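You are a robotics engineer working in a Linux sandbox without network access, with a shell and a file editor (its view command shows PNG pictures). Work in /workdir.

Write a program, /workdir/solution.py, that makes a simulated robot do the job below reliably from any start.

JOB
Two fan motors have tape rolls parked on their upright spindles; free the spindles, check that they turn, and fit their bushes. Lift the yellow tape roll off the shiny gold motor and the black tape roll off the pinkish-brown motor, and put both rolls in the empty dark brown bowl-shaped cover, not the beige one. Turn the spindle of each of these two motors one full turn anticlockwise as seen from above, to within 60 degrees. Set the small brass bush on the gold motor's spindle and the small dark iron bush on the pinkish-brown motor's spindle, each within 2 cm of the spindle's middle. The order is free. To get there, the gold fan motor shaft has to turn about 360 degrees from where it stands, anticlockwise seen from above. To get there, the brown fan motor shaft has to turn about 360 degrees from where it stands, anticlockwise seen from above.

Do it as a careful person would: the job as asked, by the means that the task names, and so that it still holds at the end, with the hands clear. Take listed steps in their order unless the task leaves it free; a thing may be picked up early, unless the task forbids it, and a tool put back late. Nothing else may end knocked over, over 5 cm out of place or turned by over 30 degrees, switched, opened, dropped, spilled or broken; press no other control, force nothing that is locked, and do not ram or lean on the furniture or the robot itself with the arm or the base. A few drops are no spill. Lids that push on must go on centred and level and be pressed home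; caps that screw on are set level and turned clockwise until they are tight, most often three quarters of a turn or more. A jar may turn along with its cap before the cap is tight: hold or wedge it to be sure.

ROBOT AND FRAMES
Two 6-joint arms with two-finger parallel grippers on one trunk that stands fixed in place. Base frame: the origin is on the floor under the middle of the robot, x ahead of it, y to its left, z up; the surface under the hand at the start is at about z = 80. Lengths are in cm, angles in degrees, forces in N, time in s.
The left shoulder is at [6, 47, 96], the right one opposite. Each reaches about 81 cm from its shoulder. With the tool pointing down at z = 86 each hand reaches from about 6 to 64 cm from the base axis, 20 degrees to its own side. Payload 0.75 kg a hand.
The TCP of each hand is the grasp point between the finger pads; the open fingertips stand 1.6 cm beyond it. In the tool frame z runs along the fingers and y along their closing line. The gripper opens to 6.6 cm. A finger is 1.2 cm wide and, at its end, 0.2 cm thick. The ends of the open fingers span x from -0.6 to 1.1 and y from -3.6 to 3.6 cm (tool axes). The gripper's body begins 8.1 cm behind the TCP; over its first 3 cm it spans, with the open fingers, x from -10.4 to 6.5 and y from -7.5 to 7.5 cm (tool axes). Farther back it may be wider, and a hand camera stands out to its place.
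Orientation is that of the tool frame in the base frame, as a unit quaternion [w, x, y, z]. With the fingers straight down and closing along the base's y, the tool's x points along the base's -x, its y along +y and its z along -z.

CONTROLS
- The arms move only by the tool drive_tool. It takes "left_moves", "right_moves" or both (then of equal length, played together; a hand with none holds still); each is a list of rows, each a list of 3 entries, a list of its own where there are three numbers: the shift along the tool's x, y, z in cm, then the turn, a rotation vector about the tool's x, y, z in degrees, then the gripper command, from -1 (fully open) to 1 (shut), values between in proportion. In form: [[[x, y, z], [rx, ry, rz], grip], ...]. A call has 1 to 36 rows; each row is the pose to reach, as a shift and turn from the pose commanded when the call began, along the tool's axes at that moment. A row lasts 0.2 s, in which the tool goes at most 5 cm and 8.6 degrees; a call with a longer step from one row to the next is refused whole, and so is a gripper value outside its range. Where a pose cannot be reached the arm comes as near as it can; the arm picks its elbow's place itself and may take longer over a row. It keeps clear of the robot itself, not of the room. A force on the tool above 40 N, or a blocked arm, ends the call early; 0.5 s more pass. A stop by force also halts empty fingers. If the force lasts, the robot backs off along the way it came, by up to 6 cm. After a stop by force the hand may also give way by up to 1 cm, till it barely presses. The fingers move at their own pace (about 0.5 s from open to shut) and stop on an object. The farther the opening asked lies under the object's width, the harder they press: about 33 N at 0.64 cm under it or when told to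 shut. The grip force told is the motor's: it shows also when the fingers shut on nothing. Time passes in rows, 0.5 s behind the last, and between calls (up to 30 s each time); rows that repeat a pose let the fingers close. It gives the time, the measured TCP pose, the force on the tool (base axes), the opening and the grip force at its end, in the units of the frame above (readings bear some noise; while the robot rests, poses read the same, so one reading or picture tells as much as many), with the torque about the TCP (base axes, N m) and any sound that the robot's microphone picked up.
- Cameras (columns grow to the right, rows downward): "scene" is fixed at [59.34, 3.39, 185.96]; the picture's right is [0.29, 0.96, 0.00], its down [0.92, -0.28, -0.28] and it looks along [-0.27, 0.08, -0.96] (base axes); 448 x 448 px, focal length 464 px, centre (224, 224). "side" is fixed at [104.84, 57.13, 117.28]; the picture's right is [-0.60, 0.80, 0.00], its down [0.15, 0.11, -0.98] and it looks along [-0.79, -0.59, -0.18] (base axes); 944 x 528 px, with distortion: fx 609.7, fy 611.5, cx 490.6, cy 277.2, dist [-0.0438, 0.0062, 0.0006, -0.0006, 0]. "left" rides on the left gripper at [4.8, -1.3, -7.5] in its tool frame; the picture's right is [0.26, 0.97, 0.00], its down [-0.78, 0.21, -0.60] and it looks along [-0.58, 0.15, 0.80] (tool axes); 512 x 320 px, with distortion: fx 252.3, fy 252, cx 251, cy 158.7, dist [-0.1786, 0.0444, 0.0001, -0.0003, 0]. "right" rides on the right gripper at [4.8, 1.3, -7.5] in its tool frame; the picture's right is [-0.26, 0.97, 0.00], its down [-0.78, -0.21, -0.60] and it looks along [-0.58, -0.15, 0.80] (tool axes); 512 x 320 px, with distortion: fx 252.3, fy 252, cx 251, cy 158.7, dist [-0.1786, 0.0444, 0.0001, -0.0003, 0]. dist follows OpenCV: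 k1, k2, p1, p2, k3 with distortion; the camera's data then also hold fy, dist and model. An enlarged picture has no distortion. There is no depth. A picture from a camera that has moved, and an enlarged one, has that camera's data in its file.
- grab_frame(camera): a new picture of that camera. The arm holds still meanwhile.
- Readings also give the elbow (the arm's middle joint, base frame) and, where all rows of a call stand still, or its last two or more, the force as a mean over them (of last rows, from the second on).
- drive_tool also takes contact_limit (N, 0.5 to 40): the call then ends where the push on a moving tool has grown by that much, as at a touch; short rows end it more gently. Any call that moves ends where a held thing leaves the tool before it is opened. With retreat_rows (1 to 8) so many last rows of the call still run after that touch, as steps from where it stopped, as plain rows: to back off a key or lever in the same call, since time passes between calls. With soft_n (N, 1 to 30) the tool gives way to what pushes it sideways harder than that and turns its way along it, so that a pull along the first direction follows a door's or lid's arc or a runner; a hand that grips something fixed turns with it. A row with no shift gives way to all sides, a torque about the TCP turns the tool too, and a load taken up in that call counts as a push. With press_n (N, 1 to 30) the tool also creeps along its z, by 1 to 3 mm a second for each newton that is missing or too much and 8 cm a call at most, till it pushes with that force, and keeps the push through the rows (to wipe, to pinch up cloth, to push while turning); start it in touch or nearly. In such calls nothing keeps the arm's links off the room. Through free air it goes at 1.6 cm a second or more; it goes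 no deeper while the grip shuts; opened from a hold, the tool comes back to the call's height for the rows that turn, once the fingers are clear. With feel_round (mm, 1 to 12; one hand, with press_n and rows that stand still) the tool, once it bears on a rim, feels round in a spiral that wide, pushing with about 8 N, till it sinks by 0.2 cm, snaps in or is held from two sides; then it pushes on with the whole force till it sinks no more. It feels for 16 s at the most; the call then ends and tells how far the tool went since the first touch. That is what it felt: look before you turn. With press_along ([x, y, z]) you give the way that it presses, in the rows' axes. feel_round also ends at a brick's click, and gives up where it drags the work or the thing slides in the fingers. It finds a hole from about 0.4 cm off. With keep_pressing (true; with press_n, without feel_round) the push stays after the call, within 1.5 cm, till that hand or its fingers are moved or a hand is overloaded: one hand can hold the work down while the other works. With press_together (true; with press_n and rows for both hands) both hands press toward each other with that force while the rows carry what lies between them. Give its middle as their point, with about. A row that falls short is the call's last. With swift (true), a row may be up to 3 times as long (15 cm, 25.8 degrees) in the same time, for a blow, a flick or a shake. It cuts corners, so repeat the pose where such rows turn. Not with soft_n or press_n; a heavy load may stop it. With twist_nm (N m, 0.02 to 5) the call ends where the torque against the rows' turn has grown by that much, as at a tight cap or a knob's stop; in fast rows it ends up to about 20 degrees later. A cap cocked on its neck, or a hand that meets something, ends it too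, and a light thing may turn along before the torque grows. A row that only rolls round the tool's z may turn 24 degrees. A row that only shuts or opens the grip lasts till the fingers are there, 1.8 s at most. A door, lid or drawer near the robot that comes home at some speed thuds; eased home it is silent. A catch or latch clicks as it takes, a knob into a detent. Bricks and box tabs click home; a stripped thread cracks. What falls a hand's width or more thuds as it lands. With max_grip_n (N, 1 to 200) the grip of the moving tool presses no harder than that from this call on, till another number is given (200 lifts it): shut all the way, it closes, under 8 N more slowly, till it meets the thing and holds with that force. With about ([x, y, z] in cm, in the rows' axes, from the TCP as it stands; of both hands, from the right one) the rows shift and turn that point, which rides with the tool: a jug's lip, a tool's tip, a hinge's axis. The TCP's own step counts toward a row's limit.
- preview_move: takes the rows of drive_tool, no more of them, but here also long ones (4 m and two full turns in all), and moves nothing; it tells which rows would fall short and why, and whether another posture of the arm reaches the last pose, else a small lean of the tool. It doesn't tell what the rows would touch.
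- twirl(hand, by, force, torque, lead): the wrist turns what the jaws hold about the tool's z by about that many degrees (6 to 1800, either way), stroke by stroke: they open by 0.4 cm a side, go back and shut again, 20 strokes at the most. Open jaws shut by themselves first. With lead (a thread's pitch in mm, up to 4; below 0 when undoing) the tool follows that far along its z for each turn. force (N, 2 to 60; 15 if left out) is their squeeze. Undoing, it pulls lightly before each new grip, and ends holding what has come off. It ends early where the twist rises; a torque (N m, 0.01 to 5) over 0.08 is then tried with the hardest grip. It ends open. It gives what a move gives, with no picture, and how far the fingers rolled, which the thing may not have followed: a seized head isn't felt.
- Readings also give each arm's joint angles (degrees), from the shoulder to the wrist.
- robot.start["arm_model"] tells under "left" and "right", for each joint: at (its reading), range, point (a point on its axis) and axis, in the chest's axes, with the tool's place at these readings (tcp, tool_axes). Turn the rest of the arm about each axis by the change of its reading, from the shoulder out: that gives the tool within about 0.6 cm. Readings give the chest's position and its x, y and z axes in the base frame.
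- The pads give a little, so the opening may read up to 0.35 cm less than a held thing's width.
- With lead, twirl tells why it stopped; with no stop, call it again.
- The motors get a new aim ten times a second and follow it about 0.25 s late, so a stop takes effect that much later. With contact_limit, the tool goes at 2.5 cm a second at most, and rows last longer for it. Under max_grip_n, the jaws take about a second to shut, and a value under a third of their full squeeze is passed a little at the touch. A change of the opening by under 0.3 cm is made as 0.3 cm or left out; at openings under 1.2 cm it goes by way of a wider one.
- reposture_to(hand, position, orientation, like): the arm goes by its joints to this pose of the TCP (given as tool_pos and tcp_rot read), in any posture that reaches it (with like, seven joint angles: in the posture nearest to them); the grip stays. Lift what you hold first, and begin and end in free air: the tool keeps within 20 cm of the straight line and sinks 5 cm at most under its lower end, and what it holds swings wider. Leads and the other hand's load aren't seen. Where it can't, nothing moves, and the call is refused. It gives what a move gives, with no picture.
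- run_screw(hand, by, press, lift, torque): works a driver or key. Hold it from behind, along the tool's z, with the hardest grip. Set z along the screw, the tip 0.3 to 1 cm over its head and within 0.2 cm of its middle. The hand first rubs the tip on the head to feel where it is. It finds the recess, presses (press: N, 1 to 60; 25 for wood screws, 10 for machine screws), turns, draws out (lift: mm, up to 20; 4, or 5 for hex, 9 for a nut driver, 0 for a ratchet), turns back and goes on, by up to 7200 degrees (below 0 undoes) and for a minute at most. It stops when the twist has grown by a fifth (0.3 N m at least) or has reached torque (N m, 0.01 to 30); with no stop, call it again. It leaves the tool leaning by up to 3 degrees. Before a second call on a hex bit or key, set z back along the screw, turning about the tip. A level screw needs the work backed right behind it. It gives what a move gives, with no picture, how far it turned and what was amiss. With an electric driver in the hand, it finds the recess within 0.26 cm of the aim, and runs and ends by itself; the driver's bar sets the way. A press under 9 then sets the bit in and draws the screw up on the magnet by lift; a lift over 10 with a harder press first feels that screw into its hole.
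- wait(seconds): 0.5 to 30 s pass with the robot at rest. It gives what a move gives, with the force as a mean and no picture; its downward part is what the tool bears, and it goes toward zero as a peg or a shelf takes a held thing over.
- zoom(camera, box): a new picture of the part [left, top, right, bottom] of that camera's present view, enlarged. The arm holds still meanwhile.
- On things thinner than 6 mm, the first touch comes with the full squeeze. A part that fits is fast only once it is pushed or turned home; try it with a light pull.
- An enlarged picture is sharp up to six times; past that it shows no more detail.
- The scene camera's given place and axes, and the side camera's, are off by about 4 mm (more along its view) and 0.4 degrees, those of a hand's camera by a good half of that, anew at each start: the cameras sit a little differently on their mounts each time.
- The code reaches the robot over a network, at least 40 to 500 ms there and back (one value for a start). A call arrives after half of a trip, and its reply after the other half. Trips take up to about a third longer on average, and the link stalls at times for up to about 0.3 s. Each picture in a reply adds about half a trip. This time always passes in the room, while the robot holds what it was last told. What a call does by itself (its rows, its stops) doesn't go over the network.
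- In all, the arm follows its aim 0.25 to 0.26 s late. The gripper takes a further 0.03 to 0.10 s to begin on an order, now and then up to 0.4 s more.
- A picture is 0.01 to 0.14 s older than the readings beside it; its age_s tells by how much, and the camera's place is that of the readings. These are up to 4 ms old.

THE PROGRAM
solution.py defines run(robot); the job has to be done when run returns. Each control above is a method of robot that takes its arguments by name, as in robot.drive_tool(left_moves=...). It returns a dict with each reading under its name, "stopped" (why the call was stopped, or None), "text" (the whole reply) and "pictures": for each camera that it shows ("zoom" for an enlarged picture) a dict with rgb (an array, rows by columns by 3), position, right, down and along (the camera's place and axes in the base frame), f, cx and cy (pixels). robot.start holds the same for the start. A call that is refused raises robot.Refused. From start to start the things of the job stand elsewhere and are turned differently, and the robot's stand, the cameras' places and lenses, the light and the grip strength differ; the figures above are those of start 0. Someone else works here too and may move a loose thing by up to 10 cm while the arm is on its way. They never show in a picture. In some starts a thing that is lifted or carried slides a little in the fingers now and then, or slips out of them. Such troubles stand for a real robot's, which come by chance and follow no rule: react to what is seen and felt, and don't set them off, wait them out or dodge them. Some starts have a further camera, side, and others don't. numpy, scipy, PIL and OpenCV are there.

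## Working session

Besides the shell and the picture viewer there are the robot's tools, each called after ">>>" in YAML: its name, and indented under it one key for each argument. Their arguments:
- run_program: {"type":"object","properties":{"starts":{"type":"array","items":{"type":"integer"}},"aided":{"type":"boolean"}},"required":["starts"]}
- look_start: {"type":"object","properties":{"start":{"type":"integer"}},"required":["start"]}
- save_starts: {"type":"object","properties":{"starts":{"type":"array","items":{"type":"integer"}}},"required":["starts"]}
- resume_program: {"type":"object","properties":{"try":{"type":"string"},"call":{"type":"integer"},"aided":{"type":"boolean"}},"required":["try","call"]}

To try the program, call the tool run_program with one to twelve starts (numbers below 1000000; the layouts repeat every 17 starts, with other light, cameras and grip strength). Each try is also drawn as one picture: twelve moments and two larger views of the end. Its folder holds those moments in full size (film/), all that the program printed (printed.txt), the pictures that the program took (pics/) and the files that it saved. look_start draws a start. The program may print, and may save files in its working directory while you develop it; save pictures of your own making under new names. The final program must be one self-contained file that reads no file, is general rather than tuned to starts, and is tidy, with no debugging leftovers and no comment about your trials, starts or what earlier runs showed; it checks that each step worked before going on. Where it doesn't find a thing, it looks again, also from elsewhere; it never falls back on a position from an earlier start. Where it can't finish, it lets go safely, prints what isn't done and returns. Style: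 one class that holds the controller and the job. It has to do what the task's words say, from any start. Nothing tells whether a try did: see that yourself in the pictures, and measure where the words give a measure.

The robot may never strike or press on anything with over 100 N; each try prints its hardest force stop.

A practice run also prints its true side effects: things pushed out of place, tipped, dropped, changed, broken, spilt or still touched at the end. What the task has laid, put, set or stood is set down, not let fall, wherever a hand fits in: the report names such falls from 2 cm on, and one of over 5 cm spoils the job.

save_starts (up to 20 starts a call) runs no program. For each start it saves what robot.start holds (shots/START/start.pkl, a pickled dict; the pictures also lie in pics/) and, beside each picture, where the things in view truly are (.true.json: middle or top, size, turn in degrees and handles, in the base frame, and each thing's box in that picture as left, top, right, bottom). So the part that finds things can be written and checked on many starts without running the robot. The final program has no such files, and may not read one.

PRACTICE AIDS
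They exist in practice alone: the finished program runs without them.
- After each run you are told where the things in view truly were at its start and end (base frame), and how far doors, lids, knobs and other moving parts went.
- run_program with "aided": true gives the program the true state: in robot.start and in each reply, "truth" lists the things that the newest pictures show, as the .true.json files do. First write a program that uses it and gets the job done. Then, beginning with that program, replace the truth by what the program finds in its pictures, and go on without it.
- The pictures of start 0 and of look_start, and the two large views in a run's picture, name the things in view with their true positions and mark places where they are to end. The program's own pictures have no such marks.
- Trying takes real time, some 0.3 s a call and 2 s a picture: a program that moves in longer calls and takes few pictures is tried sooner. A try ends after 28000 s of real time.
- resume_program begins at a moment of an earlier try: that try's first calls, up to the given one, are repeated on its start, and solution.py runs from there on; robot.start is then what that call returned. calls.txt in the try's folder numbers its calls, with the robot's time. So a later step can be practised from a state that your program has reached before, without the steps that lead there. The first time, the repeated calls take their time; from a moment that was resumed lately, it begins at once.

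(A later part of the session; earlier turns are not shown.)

```bash
cd /workdir && cat dev/head.py && cat dev/vision.py && cat dev/build.sh dev/hooks.py
```

```text
"""Frees two fan motor spindles, turns each once round and fits their bushes.

Everything in the job is round, so each thing is described by its circular edges and found by
fitting those to a picture. The fixed camera says roughly where things are. The hand cameras,
calibrated on their own fingers, then give each pose in the frame that the arm reads, so the
arm's own errors drop out. Lengths are in cm, angles in degrees.
"""
import cv2
import numpy as np
from scipy.spatial.transform import Rotation

UP = np.array([0.0, 0.0, 1.0])
BENCH = 80.0
STAND_FRONT, STAND_TOP = 18.5, 82.5

# A shape is given about its own axis: edge circles (r, z), straight sides (r, z0, z1), the
# material that can hide them (r0, r1, z0, z1), the circles to search for, and circles on which
# its colour is read.
SHAPES = {
    "yellow roll": {
        "height": 1.8, "radius": 2.0, "opening": 5.0, "bulk": [(0, 2.0, 1.8)],
        "rings": [(2.0, 1.72), (1.92, 1.8), (1.28, 1.8), (1.2, 1.72), (2.0, 0.07)],
        "walls": [(2.0, 0.15, 1.65)],
        "solid": [(1.2, 2.0, 0.07, 1.72), (1.28, 1.92, 0, 1.8)],
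        "marks": [(2.0, 1.8), (1.2, 1.8)], "paint": (1.6, 1.8)},
    "black roll": {
        "height": 1.8, "radius": 3.0, "opening": 6.6, "bulk": [(0, 3.0, 1.8)],
        "rings": [(3.0, 1.72), (2.92, 1.8), (1.7, 1.77), (1.61, 1.7), (3.0, 0.06)],
        "walls": [(3.0, 0.15, 1.65)],
        "solid": [(1.61, 3.0, 0.06, 1.7), (1.72, 2.92, 0, 1.78)],
        "marks": [(3.0, 1.8), (1.62, 1.8)], "paint": (2.3, 1.8)},
    "brass bush": {
        "height": 1.4, "radius": 1.6, "opening": 4.2, "bulk": [(0, 1.6, 1.4)],
        "rings": [(0.775, 1.32), (0.857, 1.4), (1.22, 1.4), (1.3, 1.32), (1.6, 0.11), (1.52, 0.2),
                  (1.3, 0.2), (0.78, 0.07)],
        "walls": [(1.3, 0.3, 1.25)],
        "solid": [(0.78, 1.3, 0.07, 1.32), (0.86, 1.22, 0, 1.4), (0.86, 1.6, 0, 0.11)],
        "marks": [(0.8, 1.4), (1.28, 1.4), (1.6, 0.1)], "paint": (1.04, 1.4)},
    "cover": {
        "height": 4.5, "radius": 7.0, "bulk": [(5.7, 7.0, 4.5), (0, 7.0, 0.6)],
        "rings": [(5.85, 4.29), (7.0, 4.33), (6.84, 4.5), (2.09, 1.55), (1.76, 1.52)],
        "walls": [],
        "solid": [(5.87, 6.2, 1.5, 4.25), (5.87, 6.95, 4.0, 4.25), (1.78, 2.08, 0, 1.5)],
        "marks": [(5.85, 4.3), (6.95, 4.3), (2.09, 1.55), (1.76, 1.55)], "paint": (6.3, 4.3)},
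    "gold motor": {
        "height": 3.0, "radius": 8.6, "level": 6.4,
        "bulk": [(0, 0.8, 3.0), (0, 2.5, 0), (0, 5.5, -0.8), (0, 7.4, -1.6), (0, 8.6, -3.2)],
        "rings": [(0.438, 3.0), (0.678, 3.0), (1.235, 0.1), (0.86, 0.08), (2.015, -0.06), (2.39, -0.57),
                  (8.6, -3.5), (7.48, -3.05)],
        "walls": [(0.75, 0.3, 2.8)],
        "solid": [(0, 0.75, 0, 2.92), (0, 2, -1, -0.08), (0, 5, -3, -0.9), (0, 6.7, -3, -1.6),
                  (0, 7.2, -3.4, -2.3), (0, 8.5, -3.8, -3.4)],
        "marks": [(8.6, -3.4), (7.3, -2.8)], "paint": (4.5, -0.9)},
    "brown motor": {
        "height": 2.0, "radius": 9.5, "level": 8.4,
        "bulk": [(0, 0.8, 2.0), (0, 2.5, 0), (0, 6.0, -0.9), (0, 8.2, -2.1), (0, 9.5, -4.7)],
        "rings": [(0.442, 2.0), (0.684, 2.0), (1.235, 0.06), (0.87, 0.12), (2.01, -0.06), (2.39, -0.6),
                  (9.5, -4.9), (8.24, -4.42)],
        "walls": [(0.75, 0.3, 1.8)],
        "solid": [(0, 0.75, 0, 1.92), (0, 2, -1, -0.08), (0, 5.3, -4, -1.1), (0, 7.4, -4, -2.1),
                  (0, 8.0, -4.8, -3.0), (0, 9.4, -5.3, -4.9)],
        "marks": [(9.5, -4.86), (8.1, -4.0)], "paint": (4.5, -0.9)},
}
SHAPES["iron bush"] = SHAPES["brass bush"]

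# The gripper, in the tool frame with the jaws shut (for the finger on the +y side).
TIP = np.array([0.3, 0.0, 1.65])
FINGER_EDGES = np.array([[[-0.19, 0.0, 1.59], [0.81, 0.035, 1.71]],
                         [[-0.19, 0.0, 1.59], [-2.03, 0.51, -3.5]],
                         [[0.81, 0.035, 1.71], [1.7, 2.28, -3.0]]])
FINGER_ROOT = np.array([[-2.9, 0.75, -6.0], [2.6, 0.75, -6.0], [2.3, 3.7, -6.0], [-2.0, 3.7, -6.0]])
GRIPPER_BODY = np.array([[x, y, -8.1] for x in np.linspace(-10.4, 6.5, 7) for y in np.linspace(-7.5, 7.5, 7)]
                        + [[x, y, -6.5] for x in (3.5, 6.5) for y in (-3, 0, 3)])
FULL_OPENING = 6.6

# The arm: the wrist's distance behind the TCP, how far it may go from the shoulder with ease,
# and the greatest lean of the tool.
WRIST = 20.0
EASY_REACH, FULL_REACH = 56.0, 59.6
MOST_LEAN = 36
TURNING_LEANS = range(-30, 43, 6)

# The six joints among the readings and those of them that work in the arm's upright plane; the
# middle and half width of the band in which friction lets each trail its command (first
# guesses); and the least move worth asking of each.
JOINTS = [0, 1, 3, 4, 5, 6]
PITCHING = np.array([False, True, True, False, True, False])
LAG = np.array([[0.0, -0.55, -0.05, 0.0, 0.0, 0.0], [0.13, 1.2, 0.43, 0.22, 0.22, 0.2]])
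LEAST = np.array([0.02, 0.1, 0.05, 0.05, 0.05, 0.1])

# A bush meets its spindle this far short of the middle and tilted by so much.
HOOK = 0.3
HOOK_TILT = 10.0


def unit(v):
    v = np.asarray(v, float)
    return v / np.linalg.norm(v, axis=-1, keepdims=True)


def across(axis):
    """Two unit vectors square to the axis and to each other."""
    u = unit(np.cross([0, 1, 0] if abs(axis[1]) < 0.9 else [1, 0, 0], axis))
    return u, np.cross(axis, u)


def project(pic, pts):
    """Pixel coordinates of points; nan where the lens does not see them."""
    d = np.asarray(pts, float) - pic["position"]
    depth = d @ pic["along"]
    depth = np.where(depth > 0.5, depth, np.nan)
    x, y = d @ pic["right"] / depth, d @ pic["down"] / depth
    if "dist" in pic:
        k1, k2, p1, p2, k3 = pic["dist"]
        r2 = x * x + y * y
        s = np.where(r2 < 4, 1 + r2 * (k1 + r2 * (k2 + r2 * k3)), np.nan)
        x, y = (x * s + 2 * p1 * x * y + p2 * (r2 + 2 * x * x),
                y * s + 2 * p2 * x * y + p1 * (r2 + 2 * y * y))
    return np.stack([pic["cx"] + pic["f"] * x, pic["cy"] + pic.get("fy", pic["f"]) * y], -1)


def sample(image, uv):
    """Image values at a 2-d array of pixel coordinates; zero outside."""
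    where = np.nan_to_num(uv - 0.5, nan=-99).clip(-99, 9999).astype(np.float32)
    return cv2.remap(image, where, None, cv2.INTER_LINEAR)


def prepare(pic):
    """Adds what the finders need: gradients, their noise, and the usable pixels."""
    pic = dict(pic)
    pic["colour"] = np.asarray(pic["rgb"], np.float32)
    pic["tone"] = np.sqrt(pic["colour"] + 12)
    soft = cv2.GaussianBlur(pic["tone"], (0, 0), 1.0)
    pic["gx"], pic["gy"] = cv2.Sobel(soft, -1, 1, 0) / 8, cv2.Sobel(soft, -1, 0, 1) / 8
    pic["noise"] = max(0.02, float(np.percentile(np.linalg.norm(pic["gx"], axis=2), 40)))
    pic["clear"] = np.zeros(soft.shape[:2], np.float32)
    pic["clear"][2:-2, 2:-2] = 1
    return pic


def outline(shape, centre, axis, eye):
    """Points and tangents of those edges of a round thing that it does not hide itself."""
    u, v = across(axis)
    basis = np.array([u, v, axis])
    eye = basis @ (eye - centre)
    pts, tangents = [], []
    for r, z in shape["rings"]:
        t = np.linspace(0, 2 * np.pi, int(36 + 8 * r), endpoint=False)
        pts.append(np.stack([r * np.cos(t), r * np.sin(t), np.full_like(t, z)], 1))
        tangents.append(np.stack([-np.sin(t), np.cos(t), 0 * t], 1))
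    for r, z0, z1 in shape["walls"]:
        off = np.hypot(eye[0], eye[1])
        for side in (-1, 1) if off > 1.5 * r else ():
            t = np.arctan2(eye[1], eye[0]) + side * np.arccos(r / off)
            pts.append([[r * np.cos(t), r * np.sin(t), z] for z in np.linspace(z0, z1, 8)])
            tangents.append(np.tile(UP, (8, 1)))
    pts, tangents = np.vstack(pts), np.vstack(tangents)
    rays = pts[:, None] + unit(eye - pts)[:, None] * np.geomspace(0.04, 12, 40)[:, None]
    r, z = np.hypot(rays[..., 0], rays[..., 1]), rays[..., 2]
    seen = np.ones(len(pts), bool)
    for r0, r1, z0, z1 in shape["solid"]:
        seen &= ~((r > r0 + 0.01) & (r < r1 - 0.01) & (z > z0 + 0.01) & (z < z1 - 0.01)).any(1)
    return centre + pts[seen] @ basis, tangents[seen] @ basis


def nearby_edges(pic, pts, tangents, centre, reach):
    """For each model point in view: how a shift and a turn about centre move it across
    its edge (pixels), and the offsets and strengths of the picture's edges near it."""
    uv = project(pic, pts)
    keep = sample(pic["clear"], uv[None])[0] > 0.99
    if keep.sum() < 12:
        return None
    pts, uv = pts[keep], uv[keep]
    along = unit(project(pic, pts + 0.01 * tangents[keep]) - uv)
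    normal = np.stack([along[:, 1], -along[:, 0]], 1)
    shift = np.stack([((project(pic, pts + 0.01 * e) - uv) * normal).sum(1) / 0.01 for e in np.eye(3)], 1)
    jacobian = np.hstack([shift, np.cross(pts - centre, shift)])
    steps = np.arange(-np.ceil(reach), np.ceil(reach) + 0.1, 0.5)
    line = uv[:, None] + normal[:, None] * steps[:, None]
    gx, gy = (sum(sample(pic[g], line + k * along[:, None]) for k in (-1.5, 0, 1.5)) / 3 for g in ("gx", "gy"))
    nx, ny = normal[:, 0, None, None], normal[:, 1, None, None]
    square = np.linalg.norm(gx * nx + gy * ny, axis=2)
    askew = np.linalg.norm(gy * nx - gx * ny, axis=2)[:, 1:-1]
    before, here, after = square[:, :-2], square[:, 1:-1], square[:, 2:]
    peak = (here > before) & (here >= after) & (sample(pic["clear"], line)[:, 1:-1] > 0.99)
    strength = np.maximum(here - 2 * askew, 0) ** 2
    weight = peak * strength / (strength + (3 * pic["noise"]) ** 2)
    offset = steps[1:-1] + 0.25 * (before - after) / np.minimum(before - 2 * here + after, -1e-9)
    best = np.argsort(-weight, axis=1)[:, :8]
    return jacobian, np.take_along_axis(offset, best, 1), np.take_along_axis(weight, best, 1)


def best_motion(edges, mean, spread, seeds, window):
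    """The small motion that lays the model on the edges best, from each of the seeds,
    held by a prior (mean, spread). Gives it and the share of the model that is matched."""
    jacobian, offset, weight = edges
    stiffness = np.diag(1 / spread ** 2)
    worth = 60 / len(offset)
    motion = seeds
    for width in np.r_[np.geomspace(max(window, 1.2), 1.0, 8), 1.0, 1.0, 1.0]:
        miss = offset - (motion @ jacobian.T)[..., None]
        like = weight * np.exp(-0.5 * (miss / width) ** 2)
        total = like.sum(2)
        trust = worth * total / (total + 0.15) / width ** 2
        aim = (like * offset).sum(2) / (total + 1e-9)
        weighted = jacobian.T * trust[:, None]
        motion = np.linalg.solve(weighted @ jacobian + stiffness,
                                 weighted @ aim[..., None] + (stiffness @ mean)[:, None])[..., 0]
    share = like.max(2).mean(1)
    best = np.argmax(share - 0.005 * (((motion - mean) / spread) ** 2).sum(1))
    return motion[best], float(share[best])


def fit(pic, shape, centre, axis, slack, tilt):
    """Refines the pose of a round thing (the middle of its foot, and its axis) in a
    picture. slack (cm) and tilt (degrees) say how far off the given pose may be."""
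    grip = centre + shape["height"] * axis
    spread = np.r_[[max(2 * slack, 0.5)] * 3, [np.radians(tilt)] * 3]
    gone = np.zeros(6)
    random = np.random.default_rng(0)
    for scatter in (1.0, 0.4, 0.15):
        sight = grip - pic["position"]
        scale = pic["f"] / np.linalg.norm(sight)
        doubt = scatter * scale * (0.5 * slack + 0.4 * np.radians(tilt) * shape["height"])
        pts, tangents = outline(shape, grip - shape["height"] * axis, axis, pic["position"])
        edges = nearby_edges(pic, pts, tangents, grip, 3 * doubt + 5)
        if edges is None:
            return None
        seeds = random.normal(size=(24, 6)) * scatter * np.r_[[0.3 * slack] * 3, spread[3:] * 0.7]
        seeds[:, :3] += random.normal(size=(24, 1)) * scatter * slack * unit(sight)
        seeds[0] = 0
        motion, share = best_motion(edges, -gone, spread, seeds, 0.5 * doubt)
        gone += motion
        grip, axis = grip + motion[:3], Rotation.from_rotvec(motion[3:]).apply(axis)
    return {"centre": grip - shape["height"] * axis, "axis": axis, "match": share,
            "in_view": len(edges[0]) / len(pts), "points": len(edges[0])}


def candidates(pic, shape, middle, span, count):
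    """The likeliest places of an upright round thing whose foot is level with middle and
    within span of it, best first: its main rings are sought in views from straight above."""
    pixel = np.linalg.norm(middle - pic["position"]) / pic["f"]
    radii = [r for r, _ in shape["marks"]]
    cell = max(0.7 * pixel, min(min(radii) / 8, 0.3), max(radii) / 45)
    rim = int(max(radii) / cell) + 4
    n = int(span / cell) + rim
    steps = np.arange(-n, n + 1) * cell
    grid = np.stack(np.meshgrid(middle[0] + steps, middle[1] + steps, middle[2]), -1)[:, :, 0]
    kx, ky = np.meshgrid(steps[n - rim:n + rim + 1], steps[n - rim:n + rim + 1])
    angle = 2 * np.arctan2(ky, kx)
    tone = cv2.GaussianBlur(pic["tone"], (0, 0), max(0.5, 0.5 * cell / pixel))
    score = 0
    for z in {z for _, z in shape["marks"]}:
        uv = project(pic, grid + z * UP)
        flat = cv2.GaussianBlur(sample(tone, uv), (0, 0), 0.7)
        clear = cv2.erode(sample(pic["clear"], uv), np.ones((5, 5), np.uint8)) > 0.99
        gx, gy = cv2.Sobel(flat, -1, 1, 0) / 8, cv2.Sobel(flat, -1, 0, 1) / 8
        power = (gx * gx + gy * gy).sum(2)
        if not clear.any():
            return []
        norm = clear / (power + 4 * np.median(power[clear]) + 1e-4)
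        kernel = 0
        for r in (r for r, level in shape["marks"] if level == z):
            ring = np.exp(-0.5 * ((np.hypot(kx, ky) - r) / cell) ** 2)
            kernel = kernel + ring / ring.sum() / len(radii)
        score = score + cv2.filter2D((gx * gx - gy * gy).sum(2) * norm, -1, kernel * np.cos(angle))
        score = score + cv2.filter2D((2 * gx * gy).sum(2) * norm, -1, kernel * np.sin(angle))
    score = score[rim:-rim, rim:-rim].astype(np.float32)
    peaks = np.argwhere((score >= cv2.dilate(score, np.ones((9, 9), np.uint8))) & (score > 0.05))
    peaks = sorted(peaks, key=lambda p: -score[p[0], p[1]])[:count]
    return [(grid[i + rim, j + rim], float(score[i, j])) for i, j in peaks]


def any_pose(pic, shape, middle, span):
    """Fits of a round thing that may lie any way up, with its middle within span of a place."""
    sight = middle - pic["position"]
    scale = pic["f"] / (sight @ pic["along"])
    step = max(1.0, scale * shape["radius"] / 20)
    rim = int(1.5 * scale * shape["radius"] / step)
    n = int(span * scale / step) + rim
    steps = np.arange(-n, n + 1) * step
    at = project(pic, middle)
    uv = at + np.stack(np.meshgrid(steps, steps), -1)
    flat = cv2.GaussianBlur(sample(cv2.GaussianBlur(pic["tone"], (0, 0), 0.5 * step), uv), (0, 0), 0.7)
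    clear = cv2.erode(sample(pic["clear"], uv), np.ones((5, 5), np.uint8)) > 0.99
    if not clear.any():
        return []
    gx, gy = cv2.Sobel(flat, -1, 1, 0) / 8, cv2.Sobel(flat, -1, 0, 1) / 8
    power = (gx * gx + gy * gy).sum(2)
    norm = clear / (power + 4 * np.median(power[clear]) + 1e-4)
    fields = np.float32((gx * gx - gy * gy).sum(2) * norm), np.float32((2 * gx * gy).sum(2) * norm)
    k = np.arange(120) + 0.5
    slant, turn = np.arccos(1 - k / 60), 2.39996 * k
    axes = np.stack([np.sin(slant) * np.cos(turn), np.sin(slant) * np.sin(turn), np.cos(slant)], 1)
    rough = []
    for axis in np.vstack([UP, -UP, axes]):
        centre = middle - 0.5 * shape["height"] * axis
        pts, tangents = outline(shape, centre, axis, pic["position"])
        uv = project(pic, pts)
        along = project(pic, pts + 0.01 * tangents) - uv
        angle = 2 * np.arctan2(along[:, 0], -along[:, 1])
        cols, rows = (np.nan_to_num((uv - at) / step).round().clip(-rim, rim).astype(int) + rim).T
        score = 0
        for field, part in zip(fields, (np.cos(angle), np.sin(angle))):
            kernel = np.zeros((2 * rim + 1,) * 2, np.float32)
            np.add.at(kernel, (rows, cols), np.nan_to_num(part))
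            score = score + cv2.matchTemplate(field, cv2.GaussianBlur(kernel, (0, 0), 0.7), cv2.TM_CCORR)
        _, best, _, peak = cv2.minMaxLoc(score)
        du, dv = steps[np.array(peak) + rim] / scale
        rough.append((best / np.sqrt(len(pts)), centre + du * np.array(pic["right"]) + dv * np.array(pic["down"]), axis))
    poses = [fit(pic, shape, centre, axis, 0.8, 8) for _, centre, axis in sorted(rough, key=lambda r: -r[0])[:10]]
    return [pose for pose in poses if pose]
#!/bin/bash
cd /workdir/dev
if [ "$1" = final ]; then cat head.py vision.py job.py > ../solution.py; else cat head.py vision.py job.py hooks.py $1 > ../solution.py; fi
cat head.py vision.py job.py > sol.py
python3 -c "import ast;ast.parse(open('../solution.py').read())"


import pickle as _pk
_LOG = []
_NOTES = open('notes.txt', 'w')
def _fmt(t):
    if isinstance(t, np.ndarray): return '['+' '.join('%.2f' % x if abs(x)<100 else '%.0f' % x for x in t.ravel())+']'
    if isinstance(t, float): return '%.2f' % t
    return str(t)
def _note(self, *things):
    print('[%d %.0fs]' % (self._n, self.now['time']), *map(_fmt, things), file=_NOTES, flush=True)
SpindleJob.note = _note
SpindleJob._n = 0
_call = SpindleJob.call
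_T = {}
def _c(self, control, **args):
    r = _call(self, control, **args); self._n += 1
    for t in r.get('truth', []): _T[t['name']] = t
    if r.get('stopped'): self.note('STOP', r['stopped'])
    if control not in ('zoom', 'grab_frame'):
        _LOG.append(dict(kind='move', n=self._n, control=control, args=args, lag={h: v.copy() for h, v in self.lag.items()}, st={k: v for k, v in r.items() if k not in ('pictures', 'truth')}, T={t['name']: t for t in r.get('truth', [])}))
    return r
SpindleJob.call = _c
_picture = SpindleJob.picture
def _p(self, camera, *a, **k):
    pic = _picture(self, camera, *a, **k); pic['n'] = self._n; pic['camera'] = camera
    _LOG.append(dict(kind='pic', n=self._n, camera=camera, pic={k: v for k, v in pic.items() if k not in ('colour', 'tone', 'gx', 'gy', 'clear')}, T=dict(_T), opening=self.opening(camera) if camera in self.SIDES else None))
    return pic
SpindleJob.picture = _p
_fit = fit
def fit(pic, shape, centre, axis, slack, tilt):
    r = _fit(pic, shape, centre, axis, slack, tilt)
    _LOG.append(dict(kind='fit', n=pic.get('n'), shape=shape, guess=(centre, axis, slack, tilt), result=None if r is None else dict(r), clear=np.packbits(pic['clear'] > 0.5)))
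    return r
SpindleJob.trails = lambda self, hand, way, trail, angles: _LOG.append(dict(kind='trail', n=self._n, hand=hand, way=way, trail=trail, angles=angles))
def run(robot):
    job = SpindleJob(robot)
    try: job.run()
    finally: _pk.dump(_LOG, open('log.pkl', 'wb'))
```

```bash
cd /workdir && wc dev/job.py && sed -n 1,420p dev/job.py
```

```text
  872  5342 46187 dev/job.py


def circle(centre, axis, r, z, count=40):
    u, v = across(axis)
    t = np.linspace(0, 2 * np.pi, count, endpoint=False)[:, None]
    return centre + z * axis + r * (np.cos(t) * u + np.sin(t) * v)


def body(shape, pose):
    """Points on the edges of a thing in a pose."""
    return np.vstack([circle(pose["centre"], pose["axis"], r, z) for r, z in shape["rings"]])


def middle_of(shape, pose):
    return pose["centre"] + 0.5 * shape["height"] * pose["axis"]


def merit(pose):
    """How surely a fit is right: more matched edge counts for more."""
    return (pose["match"] - 0.3) * np.sqrt(pose["points"])


def support(pose):
    """The normal of what a thing lies on, as its own axis tells it."""
    axis = pose["axis"]
    return axis * np.sign(axis[2]) if abs(axis[2]) > 0.8 else UP


def colour_of(pic, shape, pose):
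    r, z = shape["paint"]
    uv = project(pic, circle(pose["centre"], pose["axis"], r, z if pose["axis"][2] > 0.8 else 0.5 * z))[None]
    seen = sample(pic["clear"], uv)[0] > 0.99
    return np.median(sample(pic["colour"], uv)[0][seen], 0) + 1 if seen.sum() > 4 else None


def looks_like(name, pic, pose, doubt=0.0):
    """Whether the colour at a pose suits the named thing, judged against the picture's
    brightness. With doubt it only has to be not plainly wrong."""
    colour = colour_of(pic, SHAPES[name], pose)
    if colour is None:
        return doubt > 0
    red, blue, light = colour[0] / colour[1], colour[2] / colour[1], colour[1] / pic["grey"]
    brassy = (0.815 - blue) / 0.05 + np.log(light / 1.25) / 0.35
    return {"yellow roll": blue < 0.65 and red < 1.25,
            "black roll": blue > 0.7 and red < 1.3 and light < 1.3 + doubt,
            "brass bush": brassy > -doubt,
            "iron bush": brassy < doubt,
            "cover": light < 1.65 + doubt and blue > 0.8 - 0.1 * doubt,
            "gold motor": doubt > 0 or (light > 1.5 and blue < 0.88),
            "brown motor": doubt > 0 or (light < 1.8 and blue > 0.84 and red > 1.1)}[name]


def hide(pic, pts):
    """Marks the part of a picture that a convex body covers as unusable."""
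    uv = project(pic, pts)
    uv = uv[np.isfinite(uv).all(1)].clip(-2e4, 2e4).astype(np.int32)
    if len(uv) > 2:
        hull = cv2.convexHull(uv)
        cv2.fillConvexPoly(pic["clear"], hull, 0)
        cv2.polylines(pic["clear"], [hull], True, 0, 5)


def finger(side, opening):
    """Points over the surface of one finger, in the tool frame."""
    tip = FINGER_EDGES[0][[0, 1, 1, 0]]
    t = np.linspace(0, 1, 24)[:, None, None]
    pts = (tip + t * (FINGER_ROOT - tip)).reshape(-1, 3)
    return (pts + [0, opening / 2, 0]) * [1, side, 1]


def turn_between(a, b):
    """The least rotation that takes direction a to direction b."""
    cross = np.cross(a, b)
    size = np.linalg.norm(cross)
    return Rotation.from_rotvec(cross / max(size, 1e-9) * np.arctan2(size, a @ b)).as_matrix()


def attitude(heading, lean, axis=UP):
    """Tool axes for fingers that point down the axis and lean out towards the heading."""
    return turn_between(UP, axis) @ Rotation.from_euler("ZY", [heading, 180 - lean], degrees=True).as_matrix()


def lean_of(axis):
    """The lean of the tool at which a thing with this axis in the tool frame is upright."""
    return float(np.degrees(np.arctan2(-axis[0], -axis[2])))


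def level(heading):
    return np.array([np.cos(np.radians(heading)), np.sin(np.radians(heading)), 0.0])


def angle_between(a, b):
    return float(np.degrees(np.arccos(np.clip(a @ b, -1, 1))))


def jacobian(model, angles):
    """The shift of the fingertips and the turn of the tool for a degree of each joint."""
    rot, shift, axes, points = np.eye(3), np.zeros(3), [], []
    for i, angle in zip(JOINTS, angles):
        axis, point = rot @ model["axis"][i], rot @ model["point"][i] + shift
        turn = Rotation.from_rotvec(axis * (angle - model["at"][i]), degrees=True).as_matrix()
        rot, shift = turn @ rot, turn @ (shift - point) + point
        axes.append(axis)
        points.append(point)
    tip = rot @ (model["tcp"] + TIP @ model["tool_axes"]) + shift
    return np.hstack([np.radians(np.cross(axes, tip - points)), axes]).T


def difference(pose, other):
    """The shift and turn that lead from one (place, axes) to another."""
    return np.r_[other[0] - pose[0], Rotation.from_matrix(other[1] @ pose[1].T).as_rotvec(degrees=True)]


def advanced(pose, step):
    return pose[0] + step[:3], Rotation.from_rotvec(step[3:], degrees=True).as_matrix() @ pose[1]


class SpindleJob:
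    SIDES = {"left": ("gold motor", "yellow roll", "brass bush"),
             "right": ("brown motor", "black roll", "iron bush")}

    def __init__(self, robot):
        self.robot = robot
        self.now = dict(robot.start)
        self.model = self.now["arm_model"]
        chest = np.array(self.now["chest position"])
        self.shoulder = {h: chest + self.model[h]["point"][1] for h in self.SIDES}
        self.aim = {h: self.reading(h) for h in self.SIDES}
        self.tilt_error = {h: np.zeros(3) for h in self.SIDES}
        self.lag = {h: LAG.copy() for h in self.SIDES}
        self.grip = {h: -1.0 for h in self.SIDES}
        self.held = {h: None for h in self.SIDES}
        self.lens = dict(robot.start["pictures"])
        self.mount, self.mount_error, self.grey = {}, {}, {}
        for hand in self.SIDES:
            tip, rot = self.reading(hand)
            pic = self.lens[hand]
            self.mount[hand] = rot.T @ (pic["position"] - tip), rot.T @ self.camera_axes(pic)
            self.mount_error[hand] = np.zeros(3)
        self.where = {}
        self.offset = {h: np.zeros(3) for h in self.SIDES}
        self.spindle = {}
        self.turned = {h: 0.0 for h in self.SIDES}
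        self.lifted, self.laid = set(), set()
        self.cover_side = None
        self.before = None
        self.bench_edge = np.inf

    # ---- moving

    def call(self, control, **args):
        reply = getattr(self.robot, control)(**args)
        self.now.update(reply)
        return reply

    def reading(self, hand):
        """The fingertips' place and the tool's axes as the arm reads them."""
        w, x, y, z = self.now[f"{hand}_tcp_rot"]
        rot = Rotation.from_quat([x, y, z, w]).as_matrix()
        return self.now[f"{hand}_tool_pos"] + rot @ TIP, rot

    def skew(self, hand, tip):
        """The rotation from the axes that the arm reads to the true ones; it swings with the arm."""
        swing = Rotation.from_euler("z", self.heading(hand, tip), degrees=True)
        return Rotation.from_rotvec(swing.apply(self.tilt_error[hand])).as_matrix()

    def tip(self, hand):
        return self.reading(hand)[0]

    def axes(self, hand):
        tip, rot = self.reading(hand)
        return self.skew(hand, tip) @ rot

    def opening(self, hand):
        return self.now[f"{hand}_gripper_width"]

    def follow(self, hand, path, touching=False, planar=False):
        """Drives through poses (fingertip place, tool axes). Each joint is commanded ahead by as
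        much as friction makes it trail; planar leaves the joints that work sideways at rest."""
        model, (middle, band) = self.model[hand], self.lag[hand]
        path = [(tip, self.skew(hand, tip).T @ axes) for tip, axes in path]
        if max(self.stretch(hand, *pose) for pose in path) > max(FULL_REACH, self.stretch(hand, *self.reading(hand))):
            raise RuntimeError(f"the {hand} hand cannot reach so far")
        last, aims = self.reading(hand), [self.aim[hand]]
        angles = np.array(self.now[f"{hand}_joint angles"])[JOINTS]
        way, pending = np.zeros(6), np.zeros(6)
        working = PITCHING if planar else np.ones(6, bool)
        resting = np.where(working, np.linalg.solve(jacobian(model, angles), difference(last, aims[0])), middle)
        for pose in path:
            moves = jacobian(model, angles)
            change = np.linalg.solve(moves, difference(last, pose))
            angles, pending, last = angles + change, pending + change, pose
            way = np.where(working & (abs(pending) > LEAST), np.sign(pending), way)
            pending[way * pending > 0] = 0
            aim = advanced(pose, moves @ np.where(way == 0, resting, middle + way * band))
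            step = difference(aims[-1], aim)
            count = int(max(np.linalg.norm(step[:3]) / 4.5, np.linalg.norm(step[3:]) / 8.4)) + 1
            aims += [advanced(aims[-1], step * (k + 1) / count) for k in range(count)]
        for first in range(1, len(aims), 36):
            tip, rot = self.aim[hand]
            rows = [[(rot.T @ (place - axes @ TIP - tip) + TIP).tolist(),
                     Rotation.from_matrix(rot.T @ axes).as_rotvec(degrees=True).tolist(), self.grip[hand]]
                    for place, axes in aims[first:first + 36]]
            reply = self.call("drive_tool", **{f"{hand}_moves": rows})
            stopped = reply["stopped"] or ("out of reach" if "out of reach" in reply["text"] else None)
            reached = self.reading(hand)
            self.aim[hand] = reached if stopped else aims[first:first + 36][-1]
            self.check_hold(hand)
            if stopped:
                raise RuntimeError(f"the {hand} hand was stopped: {stopped}")
        if not touching:
            trail = np.linalg.solve(moves, difference(reached, self.aim[hand]))
            self.trails(hand, way, trail, angles)
            surprise = abs(way) * np.clip(trail - middle - way * band, -1, 1)
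            middle += 0.4 * surprise
            band[:] = np.maximum(band + 0.12 * way * surprise, 0.5 * LAG[1])

    def trails(self, *things):
        pass

    def check_hold(self, hand):
        held = self.held[hand]
        if held and self.opening(hand) < 1.2 * SHAPES[held["name"]]["radius"]:
            self.held[hand] = None
            raise RuntimeError(f"the {held['name']} slipped out of the fingers")

    def line(self, hand, tip, axes, pace=4.0):
        start, rot = self.tip(hand), self.axes(hand)
        turn = Rotation.from_matrix(axes @ rot.T).as_rotvec()
        count = 1.5 * max(np.linalg.norm(tip - start) / pace, np.degrees(np.linalg.norm(turn)) / 8)
        count = int(np.clip(np.ceil(count), 1, 36))
        ease = [t * t * (3 - 2 * t) for t in np.arange(1, count + 1) / count]
        return [(start + t * (tip - start), Rotation.from_rotvec(t * turn).as_matrix() @ rot) for t in ease]

    def move(self, hand, tip, axes=None, within=1.0, pace=4.0, touching=False):
        """Takes the fingertips to a place, correcting till they are within so much of it."""
        axes = self.axes(hand) if axes is None else axes
        for _ in range(3 if touching else 7):
            self.follow(hand, self.line(hand, tip, axes, pace), touching)
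            miss = np.linalg.norm(self.tip(hand) - tip)
            if miss < within:
                return
        if miss > within + 0.5:
            raise RuntimeError(f"the {hand} hand stays {miss:.1f} cm short")

    def swivel(self, hand, distance):
        """Shifts the fingertips a little to the arm's left by turning its first joint alone."""
        pivot, start = self.shoulder[hand], self.tip(hand)
        left, radius = level(self.heading(hand, start) + 90), np.linalg.norm((start - pivot)[:2])
        for _ in range(4):
            short = distance - (self.tip(hand) - start) @ left
            if abs(short) < 0.025:
                break
            turn = Rotation.from_rotvec(short / radius * UP).as_matrix()
            self.follow(hand, [(pivot + turn @ (self.tip(hand) - pivot), turn @ self.axes(hand))] * 2)

    def travel(self, hand, tip, axes, height, within=1.0):
        """Moves to a place by a way that keeps the fingertips at least at a height."""
        here = self.tip(hand)
        if np.linalg.norm((tip - here)[:2]) > 3:
            if here[2] < height - 0.5:
                self.move(hand, np.r_[here[:2], height], within=1.5)
            if tip[2] < height - 0.5:
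                self.move(hand, np.r_[tip[:2], height], axes, within=1.5)
        self.move(hand, tip, axes, within)

    def jaws(self, hand, opening):
        grip = float(np.clip(1 - 2 * opening / FULL_OPENING, -1, 1))
        if grip != self.grip[hand]:
            self.grip[hand] = grip
            self.call("drive_tool", **{f"{hand}_moves": [[[0, 0, 0], [0, 0, 0], grip]]})

    def heading(self, hand, place):
        out = place - self.shoulder[hand]
        return float(np.degrees(np.arctan2(out[1], out[0])))

    def stretch(self, hand, tip, axes):
        """How far the wrist is from the shoulder in this pose."""
        return np.linalg.norm(tip - axes @ (TIP + [0, 0, WRIST]) - self.shoulder[hand])

    def lean_for(self, hand, tip, swing=0):
        """The least outward lean that brings a place within easy reach."""
        for lean in range(0, MOST_LEAN, 2):
            if self.stretch(hand, tip, attitude(self.heading(hand, tip) + swing, lean)) <= EASY_REACH:
                return lean
        return MOST_LEAN

    def hover(self, hand, tip):
        """Takes the open hand over the things on the bench to a place to look from."""
        self.travel(hand, tip, attitude(self.heading(hand, tip), self.lean_for(hand, tip)), BENCH + 14)
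        self.jaws(hand, FULL_OPENING)

    def park(self, hand):
        """Takes a hand up and out of the fixed camera's view of the bench, and there sets the
        arm's command anew."""
        place = np.r_[(self.shoulder[hand] + (20 if hand == "left" else 23) * level(20))[:2], BENCH + 31]
        here, axes = self.tip(hand), attitude(20, 0)
        if np.linalg.norm(here - place) < 3:
            return
        if here[2] < BENCH + 13:
            self.move(hand, np.r_[here[:2], min(here[2] + 5, BENCH + 14)], within=2.5)
            here = np.r_[(here - 2 * level(self.heading(hand, here)))[:2], BENCH + 15]
            self.move(hand, here, attitude(self.heading(hand, here), self.lean_for(hand, here)), within=2.5)
        self.move(hand, place, axes, within=2.5)
        x, y, z, w = Rotation.from_matrix(axes).as_quat()
        self.call("reposture_to", hand=hand, position=(place - axes @ TIP).tolist(), orientation=[w, x, y, z],
                  like=self.now[f"{hand}_joint angles"])
        self.aim[hand] = place, axes

    # ---- seeing

    @staticmethod
    def camera_axes(pic):
        return np.stack([pic["right"], pic["down"], pic["along"]], 1)

    def place_camera(self, pic, hand, tip, axes):
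        """Gives a hand's picture the camera's place and axes for a true pose of the tool."""
        pic["tool"] = tip - axes @ TIP, axes
        pic["position"] = tip + axes @ (self.mount[hand][0] + self.mount_error[hand])
        pic["right"], pic["down"], pic["along"] = (axes @ self.mount[hand][1]).T

    def picture(self, camera, around=None, size=None, bare=False):
        """A new picture; with around and size (cm), enlarged to that part of the room."""
        if around is None:
            pic = self.lens[camera] = self.call("grab_frame", camera=camera)["pictures"][camera]
        else:
            view = dict(self.lens[camera])
            if camera in self.SIDES:
                self.place_camera(view, camera, self.tip(camera), self.axes(camera))
            frame = np.array(view["rgb"].shape[1::-1], float)
            half = 0.5 * size * view["f"] / np.linalg.norm(around - view["position"]) * frame / frame[1]
            half = np.clip(half, frame / 14, frame / 2.2)
            middle = np.clip(np.nan_to_num(project(view, around)), half, frame - half)
            box = np.r_[middle - half, middle + half].round().astype(int).tolist()
            pic = self.call("zoom", camera=camera, box=box)["pictures"]["zoom"]
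        pic = prepare(pic)
        if around is None or camera not in self.grey:
            self.grey[camera] = float(np.median(pic["colour"][..., 1]))
        pic["grey"] = self.grey[camera]
        if camera in self.SIDES:
            rot = self.camera_axes(pic) @ self.mount[camera][1].T
            tip = pic["position"] - rot @ self.mount[camera][0]
            self.place_camera(pic, camera, tip, self.skew(camera, tip) @ rot)
            pos, rot = pic["tool"]
            for side in () if bare else (-1, 1):
                hide(pic, pos + finger(side, self.opening(camera)) @ rot.T)
        return pic

    def calibrate(self, hand):
        """Finds where the hand camera truly sits by fitting the outline of the open fingers."""
        pic = self.picture(hand, bare=True)
        pos, rot = pic["tool"]
        ends = np.vstack([(FINGER_EDGES + [0, self.opening(hand) / 2, 0]) * [1, side, 1] for side in (-1, 1)]) @ rot.T
        t = np.linspace(0.12, 0.88, 18)[:, None, None]
        pts = pos + (ends[:, 0] + t * (ends[:, 1] - ends[:, 0])).reshape(-1, 3)
        tangents = np.tile(unit(ends[:, 1] - ends[:, 0]), (len(t), 1))
        shift, random = np.zeros(3), np.random.default_rng(0)
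        spread = np.r_[[0.5] * 3, [1e-5] * 3]
        for reach, window, scatter in ((32, 6, 0.3), (12, 3, 0.06), (6, 1.5, 0.02)):
            edges = nearby_edges(pic, pts + shift, tangents, pos, reach)
            seeds = random.normal(size=(120, 6)) * np.r_[[scatter] * 3, 0, 0, 0]
            motion, share = best_motion(edges, np.r_[-shift, 0, 0, 0], spread, seeds, window)
            shift = shift + motion[:3]
        if share > 0.5:
            self.mount_error[hand] = self.mount_error[hand] - rot.T @ shift
        self.note("calibrate", hand, self.mount_error[hand], share)
        return share > 0.5

    def note(self, *things):
        pass

    def survey(self, name, camera="scene", heights=None, near=None, span=42):
        """Searches a camera's view of the bench for an upright thing; gives its pose or None."""
        shape = SHAPES[name]
        if "motor" in name:
            shape = dict(shape, rings=shape["rings"][:2] + shape["rings"][-2:])
        pic = self.picture(camera)
        middle = np.r_[(42, 10) if near is None else near[:2], BENCH]
        found = [c for z in heights or [shape.get("level", 0)] for c in candidates(pic, shape, middle + z * UP, span, 25)]
        motors = [pose["centre"] for other, pose in self.where.items() if "motor" in other and "bush" in name]
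        places = [c for c, _ in sorted(found, key=lambda c: -c[1])
                  if all(np.linalg.norm((c - m)[:2]) > 8 for m in motors)
                  and looks_like(name, pic, {"centre": c, "axis": UP})]
        for place in places[:5]:
            close = self.picture(camera, place + 0.5 * shape["height"] * UP, 2 * shape["radius"] + 5)
            for centre, _ in candidates(close, shape, place, 1.5, 1):
                pose = fit(close, shape, centre, UP, 0.6, 0.5 if camera == "scene" else 3)
                if pose and pose["match"] > 0.48 and looks_like(name, close, pose):
                    self.note("survey", name, centre, pose["match"], colour_of(close, shape, pose), pic["grey"])
                    return dict(pose, centre=centre)
        return None

    def recognise(self, pic, name, place, span, least=0.45):
        """The pose of a thing that may lie any way up near a place, or None."""
        shape = SHAPES[name]
        poses = any_pose(pic, shape, place + 0.6 * shape["height"] * UP, span)
        poses = [p for p in poses if p["match"] > least and p["in_view"] > 0.6 and looks_like(name, pic, p, 1.0)]
        best = max(poses, key=merit, default=None)
        if best:
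            self.note("recognise", name, middle_of(shape, best), best["axis"], best["match"], best["points"], colour_of(pic, shape, best), pic["grey"])
        if best and "roll" in name and best["axis"][2] < 0:
            best.update(centre=best["centre"] + shape["height"] * best["axis"], axis=-best["axis"])
        return best

    def search(self, name):
        """Looks for a fallen thing where the fixed camera's view has changed."""
        shape, pic, cell = SHAPES[name], self.picture("scene"), 0.3
        grid = np.stack(np.meshgrid(np.arange(STAND_FRONT, 75, cell), np.arange(-42, 58, cell), 0.0), -1)[:, :, 0]
        grid[..., 2] = self.ground(grid)
        gain = np.median(pic["tone"], (0, 1)) / np.median(self.before["tone"], (0, 1))
        change = np.linalg.norm(cv2.GaussianBlur(pic["tone"] - gain * self.before["tone"], (0, 0), 0.8), axis=2)
        change = sample(np.float32(change), project(pic, grid + 0.6 * shape["height"] * UP))
        change = np.minimum(change, 2.0)
        width = 0.6 * shape["radius"] / cell
        blobs = cv2.GaussianBlur(change, (0, 0), width) - cv2.GaussianBlur(change, (0, 0), 3 * width)
        peaks = np.argwhere((blobs >= cv2.dilate(blobs, np.ones((15, 15), np.uint8))) & (blobs > 0.2))
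        found = []
        for i, j in sorted(peaks, key=lambda p: -blobs[p[0], p[1]])[:5]:
            self.note("change", grid[i, j], float(blobs[i, j]))
            close = self.picture("scene", grid[i, j], 2 * shape["radius"] + 5)
```

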